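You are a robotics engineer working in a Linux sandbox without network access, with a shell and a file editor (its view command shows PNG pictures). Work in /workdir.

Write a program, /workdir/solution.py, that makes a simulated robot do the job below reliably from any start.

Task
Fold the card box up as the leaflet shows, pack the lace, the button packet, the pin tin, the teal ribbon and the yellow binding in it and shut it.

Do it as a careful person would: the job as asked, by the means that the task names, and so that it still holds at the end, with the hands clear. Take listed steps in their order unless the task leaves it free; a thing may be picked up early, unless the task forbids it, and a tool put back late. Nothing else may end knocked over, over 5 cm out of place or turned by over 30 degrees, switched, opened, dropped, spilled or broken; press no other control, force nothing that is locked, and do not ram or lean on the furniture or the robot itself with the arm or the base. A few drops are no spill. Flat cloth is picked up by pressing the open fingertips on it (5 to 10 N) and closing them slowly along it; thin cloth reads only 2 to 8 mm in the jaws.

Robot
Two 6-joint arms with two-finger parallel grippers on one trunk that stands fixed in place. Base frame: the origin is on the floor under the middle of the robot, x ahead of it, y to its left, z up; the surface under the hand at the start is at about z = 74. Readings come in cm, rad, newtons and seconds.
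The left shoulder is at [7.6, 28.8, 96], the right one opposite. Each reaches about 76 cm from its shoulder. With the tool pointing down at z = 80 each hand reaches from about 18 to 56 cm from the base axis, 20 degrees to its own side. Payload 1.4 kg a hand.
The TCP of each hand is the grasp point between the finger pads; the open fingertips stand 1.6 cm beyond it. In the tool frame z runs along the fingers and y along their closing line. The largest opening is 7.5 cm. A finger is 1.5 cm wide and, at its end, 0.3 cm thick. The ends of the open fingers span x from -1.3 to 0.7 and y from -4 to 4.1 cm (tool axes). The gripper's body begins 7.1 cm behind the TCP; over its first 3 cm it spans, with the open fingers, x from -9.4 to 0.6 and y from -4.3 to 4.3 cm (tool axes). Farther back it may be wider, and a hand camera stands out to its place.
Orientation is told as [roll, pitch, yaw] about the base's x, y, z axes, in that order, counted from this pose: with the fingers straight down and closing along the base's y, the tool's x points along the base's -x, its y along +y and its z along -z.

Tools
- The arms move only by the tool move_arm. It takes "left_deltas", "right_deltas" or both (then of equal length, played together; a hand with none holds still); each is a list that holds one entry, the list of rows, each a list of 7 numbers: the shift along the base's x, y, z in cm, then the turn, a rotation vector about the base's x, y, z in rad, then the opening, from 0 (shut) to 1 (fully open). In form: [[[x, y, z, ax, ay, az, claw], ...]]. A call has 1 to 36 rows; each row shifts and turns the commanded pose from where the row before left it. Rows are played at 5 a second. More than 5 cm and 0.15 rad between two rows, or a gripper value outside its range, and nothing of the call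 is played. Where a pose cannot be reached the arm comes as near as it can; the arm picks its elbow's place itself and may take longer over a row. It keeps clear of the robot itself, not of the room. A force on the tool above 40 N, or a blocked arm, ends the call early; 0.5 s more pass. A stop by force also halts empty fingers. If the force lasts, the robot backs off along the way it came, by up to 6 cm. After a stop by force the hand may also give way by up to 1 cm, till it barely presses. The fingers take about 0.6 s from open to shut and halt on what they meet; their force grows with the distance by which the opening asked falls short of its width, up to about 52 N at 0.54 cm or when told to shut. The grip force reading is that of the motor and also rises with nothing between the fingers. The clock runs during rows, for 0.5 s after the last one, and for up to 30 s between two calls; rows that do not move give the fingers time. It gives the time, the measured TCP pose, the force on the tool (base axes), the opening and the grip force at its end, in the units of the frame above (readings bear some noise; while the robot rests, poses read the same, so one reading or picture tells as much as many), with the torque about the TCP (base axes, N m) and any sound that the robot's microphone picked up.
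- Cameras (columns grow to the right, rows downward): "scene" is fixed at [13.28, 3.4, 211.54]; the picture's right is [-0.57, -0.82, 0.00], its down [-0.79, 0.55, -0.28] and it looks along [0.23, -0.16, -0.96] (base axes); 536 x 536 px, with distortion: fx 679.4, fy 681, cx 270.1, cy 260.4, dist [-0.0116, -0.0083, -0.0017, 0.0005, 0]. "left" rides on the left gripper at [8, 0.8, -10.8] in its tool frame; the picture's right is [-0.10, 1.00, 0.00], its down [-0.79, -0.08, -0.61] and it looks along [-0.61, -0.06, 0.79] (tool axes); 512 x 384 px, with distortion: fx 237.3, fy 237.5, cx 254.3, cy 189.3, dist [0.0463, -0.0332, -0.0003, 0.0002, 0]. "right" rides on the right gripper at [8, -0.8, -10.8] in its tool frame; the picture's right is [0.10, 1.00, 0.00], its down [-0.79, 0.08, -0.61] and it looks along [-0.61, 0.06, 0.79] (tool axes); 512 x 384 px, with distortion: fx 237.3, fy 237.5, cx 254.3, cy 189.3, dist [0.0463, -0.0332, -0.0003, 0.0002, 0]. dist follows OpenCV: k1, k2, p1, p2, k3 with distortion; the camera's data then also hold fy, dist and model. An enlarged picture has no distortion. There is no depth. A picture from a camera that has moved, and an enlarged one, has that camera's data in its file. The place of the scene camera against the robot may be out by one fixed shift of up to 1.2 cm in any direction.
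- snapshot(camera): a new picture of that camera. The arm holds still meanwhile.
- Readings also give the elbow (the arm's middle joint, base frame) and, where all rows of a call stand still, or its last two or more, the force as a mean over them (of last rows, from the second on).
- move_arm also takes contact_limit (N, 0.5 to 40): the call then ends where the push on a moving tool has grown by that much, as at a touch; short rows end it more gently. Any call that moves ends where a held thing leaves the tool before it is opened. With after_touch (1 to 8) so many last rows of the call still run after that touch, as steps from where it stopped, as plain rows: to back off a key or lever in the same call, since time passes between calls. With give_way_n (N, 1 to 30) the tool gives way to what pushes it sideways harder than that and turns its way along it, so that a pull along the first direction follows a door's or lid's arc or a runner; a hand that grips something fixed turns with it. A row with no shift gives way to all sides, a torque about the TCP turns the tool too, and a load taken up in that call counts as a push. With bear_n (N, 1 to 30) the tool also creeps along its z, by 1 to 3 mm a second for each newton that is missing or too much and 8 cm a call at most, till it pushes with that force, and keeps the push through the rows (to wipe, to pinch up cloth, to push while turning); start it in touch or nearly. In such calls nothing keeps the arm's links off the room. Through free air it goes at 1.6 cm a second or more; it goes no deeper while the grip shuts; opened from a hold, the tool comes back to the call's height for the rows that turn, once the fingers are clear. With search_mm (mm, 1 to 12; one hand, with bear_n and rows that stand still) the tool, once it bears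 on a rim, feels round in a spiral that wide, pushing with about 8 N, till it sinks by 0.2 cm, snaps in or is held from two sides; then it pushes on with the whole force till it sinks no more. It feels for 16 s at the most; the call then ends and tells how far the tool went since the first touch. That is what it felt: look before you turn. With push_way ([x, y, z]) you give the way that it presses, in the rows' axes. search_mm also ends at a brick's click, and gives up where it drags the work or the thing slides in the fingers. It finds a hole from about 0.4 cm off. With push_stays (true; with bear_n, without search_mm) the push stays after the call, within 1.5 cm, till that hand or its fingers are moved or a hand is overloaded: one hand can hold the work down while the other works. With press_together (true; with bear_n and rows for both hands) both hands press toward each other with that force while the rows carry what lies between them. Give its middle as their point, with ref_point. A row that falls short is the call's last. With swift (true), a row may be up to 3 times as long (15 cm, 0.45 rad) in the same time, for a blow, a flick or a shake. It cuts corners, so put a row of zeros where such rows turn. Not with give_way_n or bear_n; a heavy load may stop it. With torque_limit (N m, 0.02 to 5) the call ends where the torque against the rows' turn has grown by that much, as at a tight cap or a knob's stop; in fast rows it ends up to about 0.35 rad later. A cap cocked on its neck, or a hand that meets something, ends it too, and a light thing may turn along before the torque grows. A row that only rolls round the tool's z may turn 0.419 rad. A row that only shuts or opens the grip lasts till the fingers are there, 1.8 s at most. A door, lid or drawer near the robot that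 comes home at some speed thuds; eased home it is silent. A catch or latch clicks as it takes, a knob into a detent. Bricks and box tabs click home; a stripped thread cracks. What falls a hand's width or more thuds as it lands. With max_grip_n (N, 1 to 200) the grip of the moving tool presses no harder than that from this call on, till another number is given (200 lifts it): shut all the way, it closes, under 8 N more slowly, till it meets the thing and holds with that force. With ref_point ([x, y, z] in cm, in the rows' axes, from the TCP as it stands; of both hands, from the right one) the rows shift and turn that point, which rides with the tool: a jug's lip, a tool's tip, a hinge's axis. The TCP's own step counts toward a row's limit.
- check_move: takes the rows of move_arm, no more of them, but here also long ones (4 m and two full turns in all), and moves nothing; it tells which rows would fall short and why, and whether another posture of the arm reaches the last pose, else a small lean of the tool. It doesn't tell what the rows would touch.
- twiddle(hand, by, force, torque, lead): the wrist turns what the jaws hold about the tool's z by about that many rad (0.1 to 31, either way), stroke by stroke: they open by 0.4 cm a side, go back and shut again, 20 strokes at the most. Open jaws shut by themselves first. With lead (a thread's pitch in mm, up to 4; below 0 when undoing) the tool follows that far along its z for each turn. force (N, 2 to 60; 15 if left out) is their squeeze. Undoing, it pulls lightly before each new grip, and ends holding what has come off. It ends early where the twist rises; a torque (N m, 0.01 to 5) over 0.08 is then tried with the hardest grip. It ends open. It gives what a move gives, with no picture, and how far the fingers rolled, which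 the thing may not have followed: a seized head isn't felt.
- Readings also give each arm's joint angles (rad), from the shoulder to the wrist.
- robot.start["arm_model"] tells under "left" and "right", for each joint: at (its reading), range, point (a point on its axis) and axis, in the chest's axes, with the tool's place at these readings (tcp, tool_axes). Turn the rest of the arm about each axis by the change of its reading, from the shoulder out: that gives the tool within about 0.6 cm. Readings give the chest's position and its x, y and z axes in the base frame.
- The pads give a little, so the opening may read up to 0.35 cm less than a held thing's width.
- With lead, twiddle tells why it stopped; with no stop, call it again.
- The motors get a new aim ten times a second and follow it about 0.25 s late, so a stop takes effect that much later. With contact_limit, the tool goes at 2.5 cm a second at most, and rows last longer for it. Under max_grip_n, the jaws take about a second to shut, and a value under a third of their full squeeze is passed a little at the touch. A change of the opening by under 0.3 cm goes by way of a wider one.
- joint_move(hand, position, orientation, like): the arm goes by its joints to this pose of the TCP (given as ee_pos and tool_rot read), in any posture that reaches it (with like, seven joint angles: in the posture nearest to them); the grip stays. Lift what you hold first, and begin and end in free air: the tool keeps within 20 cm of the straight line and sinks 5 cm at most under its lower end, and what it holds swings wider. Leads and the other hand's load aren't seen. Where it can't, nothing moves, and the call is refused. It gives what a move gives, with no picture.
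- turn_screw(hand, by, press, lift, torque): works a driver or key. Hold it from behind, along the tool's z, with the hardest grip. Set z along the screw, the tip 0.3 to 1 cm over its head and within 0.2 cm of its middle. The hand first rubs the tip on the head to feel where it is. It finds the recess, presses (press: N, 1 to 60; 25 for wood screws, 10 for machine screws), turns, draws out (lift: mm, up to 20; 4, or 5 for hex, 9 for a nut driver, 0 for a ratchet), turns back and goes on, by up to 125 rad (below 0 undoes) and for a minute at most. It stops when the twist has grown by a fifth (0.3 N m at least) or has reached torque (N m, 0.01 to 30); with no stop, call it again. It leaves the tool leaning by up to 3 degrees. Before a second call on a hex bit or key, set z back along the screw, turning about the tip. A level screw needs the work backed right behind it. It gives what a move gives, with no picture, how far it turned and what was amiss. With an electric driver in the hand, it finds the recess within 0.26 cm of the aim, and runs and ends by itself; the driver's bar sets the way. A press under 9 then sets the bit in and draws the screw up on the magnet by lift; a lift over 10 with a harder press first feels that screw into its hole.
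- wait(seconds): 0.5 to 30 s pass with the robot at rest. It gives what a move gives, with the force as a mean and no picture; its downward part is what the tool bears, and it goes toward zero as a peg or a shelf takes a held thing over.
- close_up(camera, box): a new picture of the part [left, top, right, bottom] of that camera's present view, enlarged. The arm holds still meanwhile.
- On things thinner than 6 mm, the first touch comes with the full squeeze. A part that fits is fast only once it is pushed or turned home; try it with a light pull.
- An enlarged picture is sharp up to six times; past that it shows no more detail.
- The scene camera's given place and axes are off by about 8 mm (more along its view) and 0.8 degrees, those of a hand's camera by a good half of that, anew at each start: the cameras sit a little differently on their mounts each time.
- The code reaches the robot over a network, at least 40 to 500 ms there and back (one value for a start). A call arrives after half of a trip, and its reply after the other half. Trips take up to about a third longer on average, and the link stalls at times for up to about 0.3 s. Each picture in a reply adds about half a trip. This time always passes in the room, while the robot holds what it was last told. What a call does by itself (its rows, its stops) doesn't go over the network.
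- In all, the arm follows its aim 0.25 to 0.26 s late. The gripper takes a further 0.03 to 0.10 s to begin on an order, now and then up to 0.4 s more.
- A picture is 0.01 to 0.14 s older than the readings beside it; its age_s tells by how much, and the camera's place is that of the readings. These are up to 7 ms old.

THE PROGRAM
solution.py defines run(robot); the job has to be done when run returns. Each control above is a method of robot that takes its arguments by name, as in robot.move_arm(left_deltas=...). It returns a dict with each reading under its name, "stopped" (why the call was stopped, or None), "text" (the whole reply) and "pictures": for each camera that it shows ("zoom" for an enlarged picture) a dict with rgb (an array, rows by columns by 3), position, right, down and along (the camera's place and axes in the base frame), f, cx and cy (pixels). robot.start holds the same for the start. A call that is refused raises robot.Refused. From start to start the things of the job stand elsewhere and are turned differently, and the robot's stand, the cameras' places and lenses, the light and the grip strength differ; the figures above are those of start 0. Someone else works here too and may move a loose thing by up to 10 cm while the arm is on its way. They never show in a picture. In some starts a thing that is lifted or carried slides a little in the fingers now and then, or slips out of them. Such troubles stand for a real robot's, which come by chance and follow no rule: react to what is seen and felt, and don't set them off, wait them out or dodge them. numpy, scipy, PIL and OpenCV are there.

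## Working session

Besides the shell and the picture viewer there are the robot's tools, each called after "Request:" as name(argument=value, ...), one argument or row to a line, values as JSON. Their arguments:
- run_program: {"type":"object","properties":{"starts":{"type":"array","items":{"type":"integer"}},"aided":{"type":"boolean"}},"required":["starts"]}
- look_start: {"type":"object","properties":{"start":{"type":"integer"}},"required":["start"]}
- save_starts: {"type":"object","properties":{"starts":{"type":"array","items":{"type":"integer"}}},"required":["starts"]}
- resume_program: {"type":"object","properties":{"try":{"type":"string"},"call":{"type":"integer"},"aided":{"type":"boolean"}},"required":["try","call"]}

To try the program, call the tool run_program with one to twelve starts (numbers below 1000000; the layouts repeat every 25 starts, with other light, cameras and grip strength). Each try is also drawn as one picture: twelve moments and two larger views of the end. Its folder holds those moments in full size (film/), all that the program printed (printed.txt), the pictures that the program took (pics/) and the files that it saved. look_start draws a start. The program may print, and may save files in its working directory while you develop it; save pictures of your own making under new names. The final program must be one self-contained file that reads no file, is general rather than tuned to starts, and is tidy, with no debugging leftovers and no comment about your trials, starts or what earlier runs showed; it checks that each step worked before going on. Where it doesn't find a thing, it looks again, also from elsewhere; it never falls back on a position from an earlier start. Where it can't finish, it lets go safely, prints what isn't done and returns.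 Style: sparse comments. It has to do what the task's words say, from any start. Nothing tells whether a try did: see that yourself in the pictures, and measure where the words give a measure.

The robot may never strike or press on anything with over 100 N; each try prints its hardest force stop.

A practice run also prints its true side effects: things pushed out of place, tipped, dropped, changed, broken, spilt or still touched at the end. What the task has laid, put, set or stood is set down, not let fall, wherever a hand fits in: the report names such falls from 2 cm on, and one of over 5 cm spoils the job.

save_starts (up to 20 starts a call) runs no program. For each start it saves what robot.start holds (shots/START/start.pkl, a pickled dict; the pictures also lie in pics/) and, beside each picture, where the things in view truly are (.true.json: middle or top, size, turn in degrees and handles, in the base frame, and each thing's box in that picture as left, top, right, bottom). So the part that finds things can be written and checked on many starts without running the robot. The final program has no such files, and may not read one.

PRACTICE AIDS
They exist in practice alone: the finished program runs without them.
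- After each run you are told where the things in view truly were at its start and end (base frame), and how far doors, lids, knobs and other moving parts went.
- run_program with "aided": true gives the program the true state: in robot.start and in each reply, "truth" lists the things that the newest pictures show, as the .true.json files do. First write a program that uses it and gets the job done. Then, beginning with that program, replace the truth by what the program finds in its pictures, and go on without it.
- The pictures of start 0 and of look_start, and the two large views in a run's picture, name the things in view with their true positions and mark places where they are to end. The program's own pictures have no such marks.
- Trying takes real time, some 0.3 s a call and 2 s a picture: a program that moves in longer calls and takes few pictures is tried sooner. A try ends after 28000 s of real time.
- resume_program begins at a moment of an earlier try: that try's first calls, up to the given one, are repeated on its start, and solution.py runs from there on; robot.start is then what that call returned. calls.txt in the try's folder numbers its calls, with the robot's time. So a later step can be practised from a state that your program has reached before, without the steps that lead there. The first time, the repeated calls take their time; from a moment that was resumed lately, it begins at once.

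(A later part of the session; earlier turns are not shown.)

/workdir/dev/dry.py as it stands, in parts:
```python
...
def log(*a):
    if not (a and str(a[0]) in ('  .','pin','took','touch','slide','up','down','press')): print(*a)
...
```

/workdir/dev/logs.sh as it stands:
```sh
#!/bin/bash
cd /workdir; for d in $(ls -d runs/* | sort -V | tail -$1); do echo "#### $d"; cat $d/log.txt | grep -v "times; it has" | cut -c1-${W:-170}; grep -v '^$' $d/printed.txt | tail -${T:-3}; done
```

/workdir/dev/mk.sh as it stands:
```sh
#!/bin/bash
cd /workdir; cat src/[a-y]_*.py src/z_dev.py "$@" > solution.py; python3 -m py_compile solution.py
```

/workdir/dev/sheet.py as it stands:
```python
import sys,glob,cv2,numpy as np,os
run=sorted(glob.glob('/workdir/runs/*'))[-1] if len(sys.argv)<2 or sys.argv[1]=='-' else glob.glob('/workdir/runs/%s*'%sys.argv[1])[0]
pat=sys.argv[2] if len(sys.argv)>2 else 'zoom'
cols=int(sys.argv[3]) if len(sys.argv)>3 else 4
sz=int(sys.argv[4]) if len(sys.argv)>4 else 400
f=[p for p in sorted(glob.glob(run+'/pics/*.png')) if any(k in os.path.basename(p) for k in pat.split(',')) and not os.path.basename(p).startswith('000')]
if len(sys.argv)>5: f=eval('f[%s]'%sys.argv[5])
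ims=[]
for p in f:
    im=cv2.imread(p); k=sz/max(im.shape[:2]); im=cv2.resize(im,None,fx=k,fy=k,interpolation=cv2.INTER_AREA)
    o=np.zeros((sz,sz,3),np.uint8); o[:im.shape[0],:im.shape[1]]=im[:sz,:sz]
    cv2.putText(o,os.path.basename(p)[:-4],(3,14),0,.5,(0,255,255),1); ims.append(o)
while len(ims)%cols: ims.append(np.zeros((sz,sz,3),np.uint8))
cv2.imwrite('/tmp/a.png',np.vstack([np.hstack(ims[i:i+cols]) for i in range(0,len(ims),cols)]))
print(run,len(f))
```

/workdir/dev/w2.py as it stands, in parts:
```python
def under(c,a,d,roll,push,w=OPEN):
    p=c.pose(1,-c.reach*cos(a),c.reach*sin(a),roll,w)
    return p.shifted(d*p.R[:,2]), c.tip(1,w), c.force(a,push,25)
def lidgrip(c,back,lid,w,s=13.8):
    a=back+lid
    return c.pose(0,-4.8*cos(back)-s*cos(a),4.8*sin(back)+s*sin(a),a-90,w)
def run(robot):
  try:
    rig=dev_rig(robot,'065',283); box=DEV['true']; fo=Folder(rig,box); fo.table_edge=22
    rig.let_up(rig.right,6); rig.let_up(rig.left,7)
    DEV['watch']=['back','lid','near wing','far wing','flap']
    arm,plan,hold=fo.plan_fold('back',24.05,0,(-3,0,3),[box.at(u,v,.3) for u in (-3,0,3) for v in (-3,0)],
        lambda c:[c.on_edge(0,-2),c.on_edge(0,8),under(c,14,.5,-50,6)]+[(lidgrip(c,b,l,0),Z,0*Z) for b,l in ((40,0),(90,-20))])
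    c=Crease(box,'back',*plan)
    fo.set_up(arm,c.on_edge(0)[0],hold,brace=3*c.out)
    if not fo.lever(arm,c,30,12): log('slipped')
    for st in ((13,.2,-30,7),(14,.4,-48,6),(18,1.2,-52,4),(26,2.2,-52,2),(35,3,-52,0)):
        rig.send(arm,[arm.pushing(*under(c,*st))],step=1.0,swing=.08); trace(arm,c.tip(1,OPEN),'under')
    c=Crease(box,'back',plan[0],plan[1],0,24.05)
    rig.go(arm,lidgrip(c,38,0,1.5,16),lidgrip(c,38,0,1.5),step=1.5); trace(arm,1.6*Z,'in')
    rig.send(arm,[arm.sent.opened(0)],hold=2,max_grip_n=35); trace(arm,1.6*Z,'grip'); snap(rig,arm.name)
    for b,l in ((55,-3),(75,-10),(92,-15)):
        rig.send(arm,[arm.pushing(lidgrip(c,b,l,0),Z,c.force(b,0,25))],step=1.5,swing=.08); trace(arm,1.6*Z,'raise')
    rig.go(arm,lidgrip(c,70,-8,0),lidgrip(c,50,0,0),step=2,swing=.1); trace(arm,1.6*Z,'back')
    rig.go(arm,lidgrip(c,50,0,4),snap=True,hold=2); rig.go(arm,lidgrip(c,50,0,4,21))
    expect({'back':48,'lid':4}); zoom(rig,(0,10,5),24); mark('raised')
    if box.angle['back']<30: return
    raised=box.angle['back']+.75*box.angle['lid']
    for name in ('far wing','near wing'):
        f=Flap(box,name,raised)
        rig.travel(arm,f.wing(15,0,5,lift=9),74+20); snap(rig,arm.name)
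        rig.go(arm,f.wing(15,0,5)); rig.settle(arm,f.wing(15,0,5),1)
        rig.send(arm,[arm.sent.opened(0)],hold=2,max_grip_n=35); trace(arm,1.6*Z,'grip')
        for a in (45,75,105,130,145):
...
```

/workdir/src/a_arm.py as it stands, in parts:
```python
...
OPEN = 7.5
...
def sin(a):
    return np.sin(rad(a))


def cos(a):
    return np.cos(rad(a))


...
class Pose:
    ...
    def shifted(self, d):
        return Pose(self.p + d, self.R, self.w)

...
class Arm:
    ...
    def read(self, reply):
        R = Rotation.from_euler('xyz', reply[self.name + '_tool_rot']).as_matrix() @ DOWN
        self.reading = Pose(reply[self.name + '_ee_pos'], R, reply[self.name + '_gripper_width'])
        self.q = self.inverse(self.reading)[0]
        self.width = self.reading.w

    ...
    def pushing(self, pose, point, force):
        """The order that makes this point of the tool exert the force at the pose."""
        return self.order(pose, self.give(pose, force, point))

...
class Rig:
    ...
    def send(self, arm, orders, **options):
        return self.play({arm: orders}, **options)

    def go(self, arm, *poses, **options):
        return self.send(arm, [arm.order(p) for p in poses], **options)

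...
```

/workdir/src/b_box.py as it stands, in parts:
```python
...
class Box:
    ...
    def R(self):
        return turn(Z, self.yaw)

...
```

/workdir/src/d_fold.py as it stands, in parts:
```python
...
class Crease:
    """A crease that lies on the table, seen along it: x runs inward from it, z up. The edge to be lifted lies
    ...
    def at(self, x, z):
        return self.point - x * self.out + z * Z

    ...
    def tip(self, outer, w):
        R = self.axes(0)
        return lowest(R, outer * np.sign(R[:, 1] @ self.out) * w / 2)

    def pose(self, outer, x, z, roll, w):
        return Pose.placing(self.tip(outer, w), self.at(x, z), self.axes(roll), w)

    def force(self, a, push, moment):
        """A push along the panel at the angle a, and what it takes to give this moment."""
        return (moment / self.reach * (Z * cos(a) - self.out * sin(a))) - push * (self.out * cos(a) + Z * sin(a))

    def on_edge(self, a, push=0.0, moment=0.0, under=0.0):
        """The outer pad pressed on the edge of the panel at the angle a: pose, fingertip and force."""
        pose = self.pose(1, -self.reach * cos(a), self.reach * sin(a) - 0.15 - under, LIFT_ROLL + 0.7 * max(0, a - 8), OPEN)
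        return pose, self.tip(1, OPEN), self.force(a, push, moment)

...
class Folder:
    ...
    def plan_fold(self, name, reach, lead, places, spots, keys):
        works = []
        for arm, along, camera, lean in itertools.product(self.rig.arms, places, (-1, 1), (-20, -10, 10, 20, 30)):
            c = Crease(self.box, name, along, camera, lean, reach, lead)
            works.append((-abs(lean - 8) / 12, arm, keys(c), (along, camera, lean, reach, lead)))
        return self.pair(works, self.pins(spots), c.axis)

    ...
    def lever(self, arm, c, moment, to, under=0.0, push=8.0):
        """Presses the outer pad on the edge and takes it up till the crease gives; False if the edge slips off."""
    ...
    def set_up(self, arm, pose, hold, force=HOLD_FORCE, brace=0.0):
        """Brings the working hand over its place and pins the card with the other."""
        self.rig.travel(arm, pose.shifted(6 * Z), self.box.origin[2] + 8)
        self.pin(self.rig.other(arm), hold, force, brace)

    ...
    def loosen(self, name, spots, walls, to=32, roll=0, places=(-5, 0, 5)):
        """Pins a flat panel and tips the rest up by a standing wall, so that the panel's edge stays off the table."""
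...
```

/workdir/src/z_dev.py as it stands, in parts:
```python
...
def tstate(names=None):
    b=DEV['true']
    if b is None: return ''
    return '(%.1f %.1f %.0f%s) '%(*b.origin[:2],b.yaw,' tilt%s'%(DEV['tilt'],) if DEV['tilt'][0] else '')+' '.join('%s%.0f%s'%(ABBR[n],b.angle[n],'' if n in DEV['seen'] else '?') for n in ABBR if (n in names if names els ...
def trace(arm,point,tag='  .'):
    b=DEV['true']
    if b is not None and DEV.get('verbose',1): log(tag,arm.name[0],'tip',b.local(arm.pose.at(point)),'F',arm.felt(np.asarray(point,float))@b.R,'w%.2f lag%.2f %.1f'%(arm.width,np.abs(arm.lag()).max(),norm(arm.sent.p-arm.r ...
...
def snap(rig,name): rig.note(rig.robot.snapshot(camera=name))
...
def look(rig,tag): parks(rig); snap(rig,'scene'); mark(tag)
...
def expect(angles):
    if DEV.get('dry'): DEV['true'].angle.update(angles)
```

```bash
cd /workdir && W=200 dev/logs.sh 1; python3 dev/sheet.py - zoom,left 4 400 -11:
```

```text
#### runs/068_start14
pair left [-3, -1, 10, 24.05, 0] hold [-3.  -3.   1.9] [ 0.  0. -1.] room 8.3 merit 7.8
pin r tip [-3.12 -2.84 -0.04] F [  0.2    3.26 -23.13] w0.01 lag0.12 4.4 (39.5 -7.9 4) B0 L-0 nw1? fw1? fl0
touch l tip [-2.88 33.73 -0.11] F [ 0.75 -0.73 -6.43] w7.48 lag0.02 0.7 (39.5 -7.9 4) B0? L-0 nw1 fw1? fl0
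slide l tip [-2.94 31.83 -0.04] F [-0.12 -7.15 -0.61] w7.49 lag0.12 3.4 (39.5 -7.9 4) B0? L-0 nw1 fw1? fl-0
up l tip [-2.91 31.85  0.53] F [-0.62 -7.83  3.47] w7.49 lag0.12 4.0 (39.5 -7.9 4) B0? L1 nw1 fw1? fl-0
up l tip [-2.89 31.77  1.85] F [-0.7  -7.83  3.65] w7.49 lag0.12 4.0 (39.5 -7.9 4) B0? L3 nw1 fw1? fl-0
up l tip [-2.87 31.61  3.21] F [-0.72 -7.89  3.32] w7.49 lag0.12 4.0 (39.5 -7.9 4) B0? L6 nw1 fw1? fl-0
up l tip [-2.85 31.34  4.56] F [-0.7  -7.98  2.96] w7.49 lag0.12 4.1 (39.5 -7.9 4) B0? L8 nw1 fw1? fl1
under l tip [-2.94 31.07  5.36] F [-0.13 -6.76 -0.41] w7.49 lag0.11 2.7 (39.5 -7.9 4) B0? L9 nw1 fw1? fl1
under l tip [-3.01 30.96  5.47] F [-0.02 -5.91  0.35] w7.49 lag0.08 2.2 (39.5 -7.9 4) B6 L9 nw1? fw1? fl1
under l tip [-2.96 30.83  5.81] F [ 0.44 -6.41  1.66] w7.49 lag0.10 2.6 (39.5 -7.9 4) B6 L10 nw1? fw1? fl2
under l tip [-2.68 29.96  8.25] F [  1.41 -10.    -1.99] w7.49 lag0.10 2.9 (39.6 -8.0 4) B6 L17 nw1? fw1? fl5
under l tip [-2.48 27.4  11.87] F [  2.45 -11.98  -6.63] w7.49 lag0.07 2.3 (39.6 -8.0 4) B0 L38 nw1? fw1? fl6
NOTE ['stopped in row 5 (right hand): the force on the tool passed its limit at 40 N (the readings are from after the stop); the commanded pose is now the measured one']
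in l tip [-2.5  28.49 11.15] F [0. 0. 0.] w5.22 lag0.00 0.0 (39.7 -9.6 3) B-1 L38? nw1? fw1? fl1
grip l tip [-2.29 28.22 11.48] F [-0.36  0.66 -0.63] w0.10 lag0.02 0.4 (39.7 -9.6 3) B-1 L38? nw1? fw1? fl1
raise l tip [-3.3  20.27 15.37] F [-0.07  1.43  0.68] w0.10 lag0.03 0.3 (39.7 -9.6 3) B-1 L38? nw1? fw1? fl1?
raise l tip [-2.99 16.12 17.9 ] F [-0.24 -0.05 -1.02] w0.10 lag0.02 0.4 (39.7 -9.6 3) B-1 L38? nw1? fw1? fl1?
raise l tip [-2.92 11.83 18.95] F [-0.23  0.07 -1.32] w0.10 lag0.02 0.5 (39.7 -9.6 3) B-1 L38? nw1? fw1? fl1?
back l tip [-2.99 21.27 15.12] F [-0.41 -0.02 -2.12] w0.10 lag0.01 0.9 (39.7 -9.6 3) B-1 L38? nw1? fw1? fl1?
== raised call 316 t627 (39.7 -9.6 3) nW89 fW89 nF90 fF90? nB85 fB80 F89 T85 I94 L38? nw1? fw1? fl1?
/workdir/runs/068_start14 3
```

View /tmp/a.png

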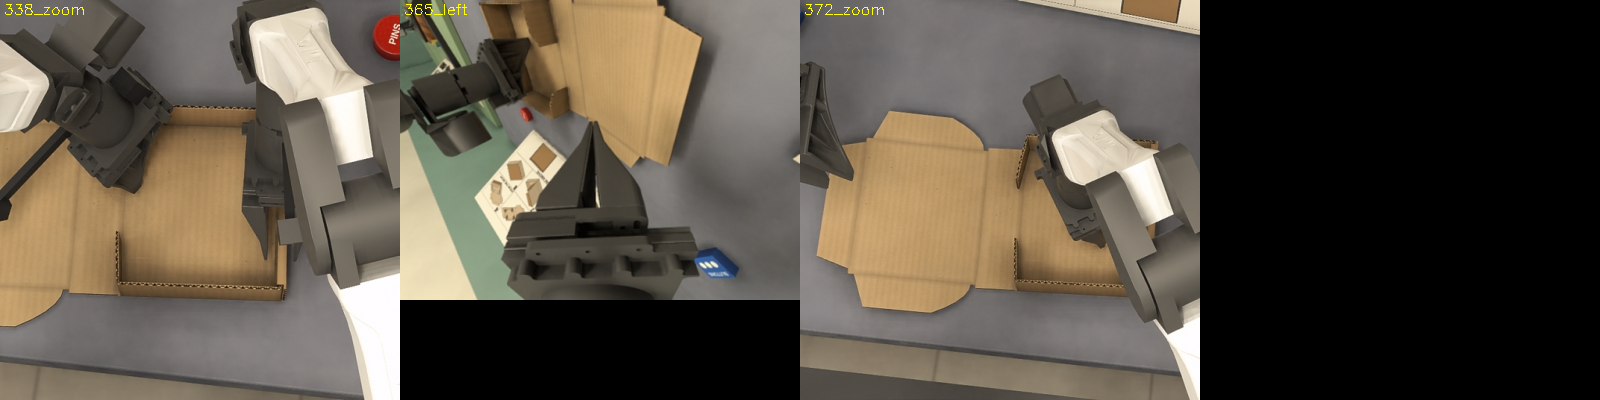

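```bash
cd /workdir && python3 - <<'E'
s=open('dev/w2.py').read()
i=s.index("    if not fo.lever"); j=s.index("    rig.go(arm,lidgrip(c,38,0,1.5,16)")
s=s[:i]+'''    if not fo.lever(arm,c,30,35): log('slipped')
    rig.send(arm, [arm.pushing(*c.on_edge(*step)) for step in ((22, 6, 15), (12, 3, 0), (10, -3, 0))], step=1.5, swing=0.08); trace(arm,c.tip(1,OPEN),'down')
    c=Crease(box,'back',plan[0],plan[1],0,24.05)
    def P(r,z,roll): return c.pose(1,-r,z,roll,OPEN)
    rig.go(arm,P(27,4,-30),P(26,.6,-50),P(22.8,.6,-50)); trace(arm,c.tip(1,OPEN),'under'); snap(rig,arm.name)
    rig.go(arm,*[P(r*cos(a),r*sin(a),-52) for a,r in ((10,22.5),(20,22),(30,21.3),(36,20.8))],step=1.5); trace(arm,c.tip(1,OPEN),'lifted')
'''+s[j:]
s=s.replace("under(c,14,.5,-50,6)]","c.on_edge(35,8,30),under(c,3,.5,-50,0)]")
open('dev/w2.py','w').write(s)
E
dev/mk.sh dev/w2.py && python3 dev/dry.py | cut -c1-200 | grep -v "err\|twist" | tail -5
```

```text
grip l tip [11.31 17.96 13.37] F [-0. -0.  0.] w0.00 lag0.00 0.0 (39.5 -7.9 4) B48? L4? nw1? fw1? fl0?
== far wing call 330 t73 (39.5 -7.9 4) nW89? fW89? nF90? fF90? nB85? fB80? F89? T85? I94? B48? L4? nw1? fw78?
grip l tip [-11.31  17.95  13.38] F [ 0. -0. -0.] w0.00 lag0.00 0.0 (39.5 -7.9 4) B48? L4? nw1? fw78? fl0?
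== near wing call 345 t96 (39.5 -7.9 4) nW89? fW89? nF90? fF90? nB85? fB80? F89? T85? I94? B48? L4? nw78? fw78?
cpu 2 sim 96 calls 63
```

Request:
resume_program(
  try="065_start14",
  call=283,
  aided=true,
)

```text
start 14: the program ran to its end; ended at 631 s after 32 calls; force stops 0; side effects: trim box is still touched; picture: runs/069_start14/film.png
truly, at the start (base frame, cm): card box middle [40.1, -4.6, 74.1], turned 10.0 degrees; lace middle [35.9, 34.5, 74.9], turned 166.0 degrees; card box inside top [40.1, -4.4, 74.3], turned 10.0 degrees; button packet middle [62.3, 33.9, 74.9], turned -16.0 degrees; pin tin middle [60.5, -25.9, 74.9], turned -12.0 degrees; teal ribbon middle [42.0, -30.7, 74.9], turned 151.0 degrees; yellow binding middle [49.5, -43.3, 74.9], turned 73.0 degrees; card box left back ear middle [26.9, 3.7, 74.1], turned to 0.0 degrees (shut 90.0, open 0.0); card box left lid wing middle [26.0, 14.1, 74.1], turned to 0.0 degrees (shut 90.0, open 0.0); card box back wall middle [38.2, 5.8, 74.1], turned to -0.0 degrees (shut 90.0, open 0.0); card box left side middle [28.7, -6.6, 74.1], turned to 0.0 degrees (shut 90.0, open 0.0); card box lid middle [36.4, 15.7, 74.1], turned to 0.0 degrees (shut 90.0, open 0.0); card box left front ear middle [30.6, -17.2, 74.1], turned to -0.0 degrees (shut 90.0, open 0.0); card box front wall middle [42.0, -15.0, 74.1], turned to -0.0 degrees (shut 90.0, open 0.0); card box wall top middle [42.5, -17.7, 74.1], turned to -0.0 degrees (shut 90.0, open 0.0); card box lid flap middle [34.7, 25.2, 74.1], turned to 0.0 degrees (shut 90.0, open 0.0)
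truly, at the end (base frame, cm): card box middle [39.4, -7.8, 74.1], turned 5.0 degrees; lace middle [35.9, 34.5, 74.9], turned 166.0 degrees; card box inside top [39.4, -7.6, 74.3], turned 5.0 degrees; button packet middle [62.3, 33.9, 74.9], turned -16.0 degrees; pin tin middle [60.5, -25.9, 74.9], turned -12.0 degrees; teal ribbon middle [42.0, -30.5, 74.9], turned 152.0 degrees; yellow binding middle [49.5, -43.3, 74.9], turned 73.0 degrees; card box inner wall middle [40.1, -15.2, 76.6], turned to 94.3 degrees (shut 90.0, open 0.0); card box left front ear middle [33.9, -16.1, 76.6], turned to 89.6 degrees (shut 90.0, open 0.0); card box front wall middle [40.1, -15.9, 76.6], turned to 89.4 degrees (shut 90.0, open 0.0); card box wall top middle [40.1, -15.6, 79.0], turned to 84.8 degrees (shut 90.0, open 0.0); card box left side middle [30.2, -8.6, 76.6], turned to 89.0 degrees (shut 90.0, open 0.0); card box left back ear middle [32.2, -0.3, 76.6], turned to 85.0 degrees (shut 90.0, open 0.0); card box right side middle [48.6, -6.9, 76.6], turned to 88.8 degrees (shut 90.0, open 0.0); card box lid flap middle [36.8, 20.6, 82.2], turned to 0.3 degrees (shut 90.0, open 0.0); card box back wall middle [38.4, 2.8, 74.4], turned to 6.7 degrees (shut 90.0, open 0.0)
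truly, parts that move: card box left back ear turns from 90 (shut) to 0 (open) degrees: 0 at the start, 0 to 85 on the way, 85 at the end; card box left lid wing turns from 90 (shut) to 0 (open) degrees: 0 at the start, 0 to 1.1 on the way, 1.1 at the end; card box back wall turns from 90 (shut) to 0 (open) degrees: -0 at the start, -0 to 6.7 on the way, 6.7 at the end; card box left side turns from 90 (shut) to 0 (open) degrees: 0 at the start, 0 to 89 on the way, 89 at the end; card box lid turns from 90 (shut) to 0 (open) degrees: 0 at the start, -0.3 to 54 on the way, 33.3 at the end; card box left front ear turns from 90 (shut) to 0 (open) degrees: -0 at the start, -0 to 89.6 on the way, 89.6 at the end; card box front wall turns from 90 (shut) to 0 (open) degrees: -0 at the start, -0 to 89.4 on the way, 89.4 at the end; card box wall top turns from 90 (shut) to 0 (open) degrees: -0 at the start, -0 to 84.8 on the way, 84.8 at the end
```

```bash
cd /workdir && W=200 dev/logs.sh 1; python3 dev/sheet.py - zoom,left 4 400 -12:
```

```text
#### runs/069_start14
pair left [-3, -1, 10, 24.05, 0] hold [-3.  -3.   1.9] [ 0.  0. -1.] room 8.3 merit 7.8
pin r tip [-3.05 -2.84  0.01] F [  0.28   3.33 -23.48] w0.00 lag0.12 4.5 (39.5 -7.9 4) B0 L-0 nw1? fw1? fl0
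touch l tip [-2.95 33.68 -0.12] F [ 0.81 -0.6  -6.43] w7.48 lag0.02 0.7 (39.5 -7.9 4) B0? L-0 nw1 fw1? fl0
slide l tip [-2.87 31.81 -0.05] F [-0.2  -7.12 -0.49] w7.49 lag0.12 3.4 (39.5 -7.9 4) B0? L-0 nw1 fw1? fl-0
up l tip [-2.82 31.72  2.26] F [-0.75 -7.86  3.25] w7.49 lag0.13 4.0 (39.5 -7.9 4) B0? L4 nw1 fw1? fl-0
up l tip [-2.7  30.96  6.17] F [-0.88 -8.19  2.39] w7.49 lag0.13 4.2 (39.5 -7.9 4) B0? L11 nw1 fw1? fl2
up l tip [-2.6  29.41  9.93] F [-0.88 -7.92  0.47] w7.49 lag0.12 4.1 (39.5 -7.9 4) B0? L20 nw1 fw1? fl4
up l tip [-2.46 26.33 13.48] F [-0.47 -5.56 -2.33] w7.49 lag0.09 3.2 (39.5 -7.9 4) B0? L44 nw1 fw1? fl4
down l tip [-3.34 33.07  3.96] F [-0.13 -0.29  1.04] w7.49 lag0.01 0.2 (39.5 -7.9 4) B0? L14 nw1 fw1? fl1
under l tip [-3.06 31.28  0.25] F [0.11 0.01 1.98] w7.49 lag0.02 0.6 (39.5 -7.9 4) B0? L14 nw1 fw1? fl1
lifted l tip [-3.01 25.59 11.78] F [ 0.06 -1.29  1.2 ] w7.49 lag0.02 0.8 (39.5 -7.9 4) B0? L35 nw1? fw1? fl-0
in l tip [-2.95 23.15 11.35] F [ 0.01 -1.51 -0.08] w5.13 lag0.01 0.4 (39.5 -7.9 4) B0? L31 nw1? fw1? fl0
grip l tip [-3.06 23.17 11.14] F [ 0.13 -0.98  0.8 ] w0.25 lag0.02 0.6 (39.5 -7.9 4) B0? L35 nw1 fw1? fl-6
raise l tip [-2.88 20.15 14.1 ] F [-0.33 -1.96  2.64] w0.25 lag0.04 1.6 (39.5 -7.9 4) B0? L42 nw1 fw1? fl-6
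raise l tip [-2.5  16.28 16.33] F [-0.53 -2.62  2.58] w0.25 lag0.04 1.9 (39.4 -7.8 5) B0? L50 nw1 fw1? fl-7
raise l tip [-2.4  12.28 17.71] F [-0.77 -3.    1.45] w0.25 lag0.05 1.9 (39.4 -7.8 5) B0? L54 nw1 fw1? fl-9
back l tip [-2.82 20.7  13.97] F [ 0.35 -2.06 -0.02] w0.25 lag0.03 0.8 (39.4 -7.8 5) B0? L38 nw1 fw1? fl-5
== raised call 315 t631 (39.4 -7.8 5) nW89 fW89 nF90 fF90? nB85 fB81 F89 T85 I94 B7 L33? nw1? fw1?
/workdir/runs/069_start14 4
```

View /tmp/a.png

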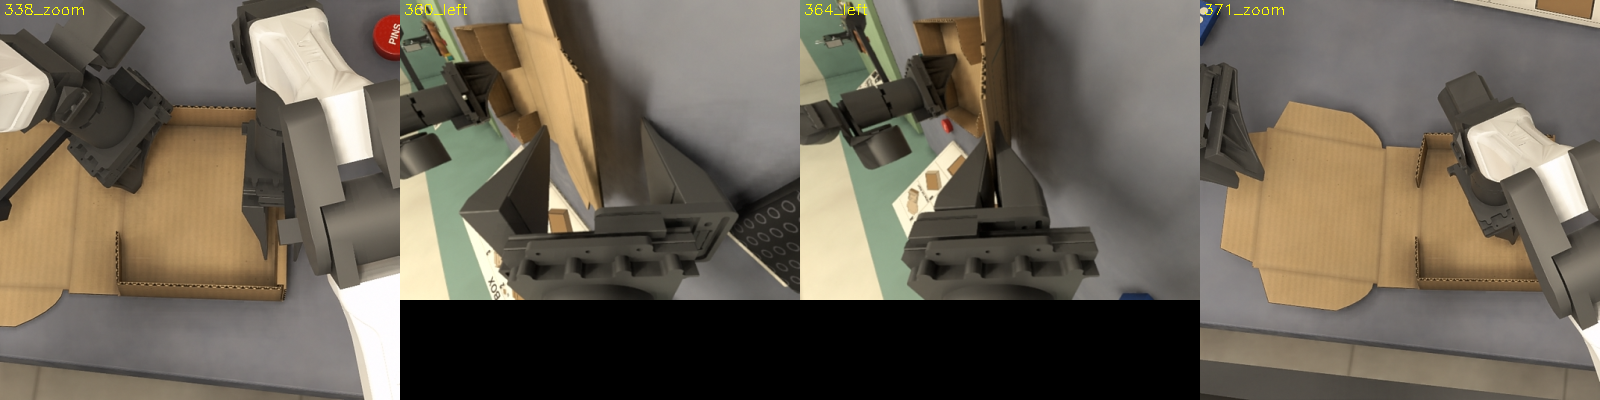

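```bash
cd /workdir && python3 - <<'E'
s=open('dev/w2.py').read()
i=s.index("    arm,plan,hold=fo.plan_fold"); j=s.index("    expect({'back':48")
s=s[:i]+'''    fo.loosen('back',[(u,11.6) for u in (-1.5,0,1.5)],('near wall','far wall'),48,0,(-5,-3.5)); expect({'back':10}); look(rig,'back loose')
    def behind(c,a):
        r=np.interp(a,[0,15,40,70],[22.8,22.3,20.5,19.5])
        return c.pose(1,-r*cos(a),max(.5,r*sin(a)),np.interp(a,[40,95],[-50,-28]),OPEN), c.tip(1,OPEN), c.force(a,0,25*(a>10))
    arm,plan,hold=fo.plan_fold('back',24.05,0,(-3,0,3),[box.at(u,v,.3) for u in (-3,0,3) for v in (-3,0)],lambda c:[behind(c,a) for a in (0,40,70,97)])
    c=Crease(box,'back',plan[0],plan[1],0,24.05)
    start=behind(c,0)[0]
    fo.set_up(arm,start.shifted(3.5*c.out),hold)
    rig.go(arm,start.shifted(3.5*c.out),start); trace(arm,c.tip(1,OPEN),'under'); snap(rig,arm.name)
    for group in ((10,20,30,40),(55,70),(85,97)):
        rig.send(arm,[arm.pushing(*behind(c,a)) for a in group],step=1.5,swing=.08); trace(arm,c.tip(1,OPEN),'raise')
    snap(rig,'scene'); log(tstate())
    rig.go(arm,*[behind(c,a)[0] for a in (80,65,50,42)],step=2.5,swing=.1); p=behind(c,42)[0]; rig.go(arm,p.shifted(-6*p.R[:,2]))
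'''+s[j:]
open('dev/w2.py','w').write(s)
E
dev/mk.sh dev/w2.py && python3 dev/dry.py | cut -c1-200 | grep -v "err\|twist"
```

```text
pair right  hold [-0.  11.6  1.9] [ 0.  0. -1.] room 3.8 merit 6.5
tipped r tip [-8.8   2.53 13.65] F [ 0.  0. -0.] w0.00 lag0.00 0.0 (39.5 -7.9 4) B0? L-0? nw1? fw1? fl0?
== back loose call 305 t42 (39.5 -7.9 4) nW89? fW89? nF90? fF90? nB85? fB80? F89? T85? I94? B10? nw1? fw1?
pair left [-3, -1, 10, 24.05, 0] hold [-3.14 -0.64  1.86] [-0.27  0.38 -0.88] room 4.1 merit 5.5
under l tip [-3.   30.95  0.65] F [ 0. -0. -0.] w7.50 lag0.00 0.0 (39.5 -7.9 4) B10? L-0? nw1? fw1? fl0?
raise l tip [-3.   23.51 13.69] F [-0. -0. -0.] w7.50 lag0.00 0.0 (39.5 -7.9 4) B10? L-0? nw1? fw1? fl0?
raise l tip [-2.94 14.36 18.78] F [ 0. -0. -0.] w7.50 lag0.00 0.0 (39.5 -7.9 4) B10? L-0? nw1? fw1? fl0?
raise l tip [-2.94  5.24 19.66] F [-0. -0.  0.] w7.50 lag0.00 0.0 (39.5 -7.9 4) B10? L-0? nw1? fw1? fl0?
(39.5 -7.9 4) nW89? fW89? nF90? fF90? nB85? fB80? F89? T85? I94? B10? nw1? fw1?
== raised call 322 t71 (39.5 -7.9 4) nW89? fW89? nF90? fF90? nB85? fB80? F89? T85? I94? B48? L4? nw1? fw1?
grip l tip [11.31 17.96 13.37] F [-0. -0.  0.] w0.00 lag0.00 0.0 (39.5 -7.9 4) B48? L4? nw1? fw1? fl0?
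== far wing call 337 t92 (39.5 -7.9 4) nW89? fW89? nF90? fF90? nB85? fB80? F89? T85? I94? B48? L4? nw1? fw78?
grip l tip [-11.31  17.95  13.38] F [ 0. -0. -0.] w0.00 lag0.00 0.0 (39.5 -7.9 4) B48? L4? nw1? fw78? fl0?
== near wing call 352 t115 (39.5 -7.9 4) nW89? fW89? nF90? fF90? nB85? fB80? F89? T85? I94? B48? L4? nw78? fw78?
cpu 3 sim 115 calls 70
```

```bash
cd /workdir && ls && ls src dev && wc -l src/*.py && cat dev/w2.py
```

```text
__pycache__
dev
pics
runs
shots
solution.py
src
start0
dev:
cal1.py
coll.py
coll2.py
coll3.py
dry.py
e1.py
e2.py
e3.py
e4.py
e5.py
e6.py
e7.py
e8.py
e9.py
f1.py
f2.py
g1.py
g2.py
g3.py
g4.py
g5.py
g6.py
g7.py
geo.py
h1.py
h2.py
ik.py
last.sh
leaf.py
logs.sh
mk.sh
off.py
pinch.py
r1.py
r2.py
rect.py
see0.py
servo.py
sheet.py
stiff.py
top.py
w1.py
w2.py
x_core.py
x_dev.py

src:
a_arm.py
b_box.py
d_fold.py
e_lid.py
z_dev.py
  343 src/a_arm.py
   79 src/b_box.py
  349 src/d_fold.py
   33 src/e_lid.py
   73 src/z_dev.py
  877 total
def under(c,a,d,roll,push,w=OPEN):
    p=c.pose(1,-c.reach*cos(a),c.reach*sin(a),roll,w)
    return p.shifted(d*p.R[:,2]), c.tip(1,w), c.force(a,push,25)
def lidgrip(c,back,lid,w,s=13.8):
    a=back+lid
    return c.pose(0,-4.8*cos(back)-s*cos(a),4.8*sin(back)+s*sin(a),a-90,w)
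def run(robot):
  try:
    rig=dev_rig(robot,'065',283); box=DEV['true']; fo=Folder(rig,box); fo.table_edge=22
    rig.let_up(rig.right,6); rig.let_up(rig.left,7)
    DEV['watch']=['back','lid','near wing','far wing','flap']
    fo.loosen('back',[(u,11.6) for u in (-1.5,0,1.5)],('near wall','far wall'),48,0,(-5,-3.5)); expect({'back':10}); look(rig,'back loose')
    def behind(c,a):
        r=np.interp(a,[0,15,40,70],[22.8,22.3,20.5,19.5])
        return c.pose(1,-r*cos(a),max(.5,r*sin(a)),np.interp(a,[40,95],[-50,-28]),OPEN), c.tip(1,OPEN), c.force(a,0,25*(a>10))
    arm,plan,hold=fo.plan_fold('back',24.05,0,(-3,0,3),[box.at(u,v,.3) for u in (-3,0,3) for v in (-3,0)],lambda c:[behind(c,a) for a in (0,40,70,97)])
    c=Crease(box,'back',plan[0],plan[1],0,24.05)
    start=behind(c,0)[0]
    fo.set_up(arm,start.shifted(3.5*c.out),hold)
    rig.go(arm,start.shifted(3.5*c.out),start); trace(arm,c.tip(1,OPEN),'under'); snap(rig,arm.name)
    for group in ((10,20,30,40),(55,70),(85,97)):
        rig.send(arm,[arm.pushing(*behind(c,a)) for a in group],step=1.5,swing=.08); trace(arm,c.tip(1,OPEN),'raise')
    snap(rig,'scene'); log(tstate())
    rig.go(arm,*[behind(c,a)[0] for a in (80,65,50,42)],step=2.5,swing=.1); p=behind(c,42)[0]; rig.go(arm,p.shifted(-6*p.R[:,2]))
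    expect({'back':48,'lid':4}); zoom(rig,(0,10,5),24); mark('raised')
    if box.angle['back']<30: return
    raised=box.angle['back']+.75*box.angle['lid']
    for name in ('far wing','near wing'):
        f=Flap(box,name,raised)
        rig.travel(arm,f.wing(15,0,5,lift=9),74+20); snap(rig,arm.name)
        rig.go(arm,f.wing(15,0,5)); rig.settle(arm,f.wing(15,0,5),1)
        rig.send(arm,[arm.sent.opened(0)],hold=2,max_grip_n=35); trace(arm,1.6*Z,'grip')
        for a in (45,75,105,130,145):
            p=f.wing(a,np.interp(a,[40,145],[0,25]),0)
            rig.go(arm,p,step=1,swing=.12); trace(arm,1.6*Z,'twist %d'%a); log('    err',(arm.pose.p-p.p)@box.R,deg(rotvec(arm.pose.R@p.R.T))@box.R)
        snap(rig,arm.name); zoom(rig,(0,10,5),24)
        rig.go(arm,f.wing(110,17,0),f.wing(80,10,0),step=1,swing=.12)
        rig.go(arm,f.wing(80,10,3),snap=True,hold=2); rig.go(arm,f.wing(80,10,3,lift=9)); expect({name:78}); snap(rig,arm.name); mark(name)
    zoom(rig,(0,10,5),24)
  except Trouble as e: log(e)
```

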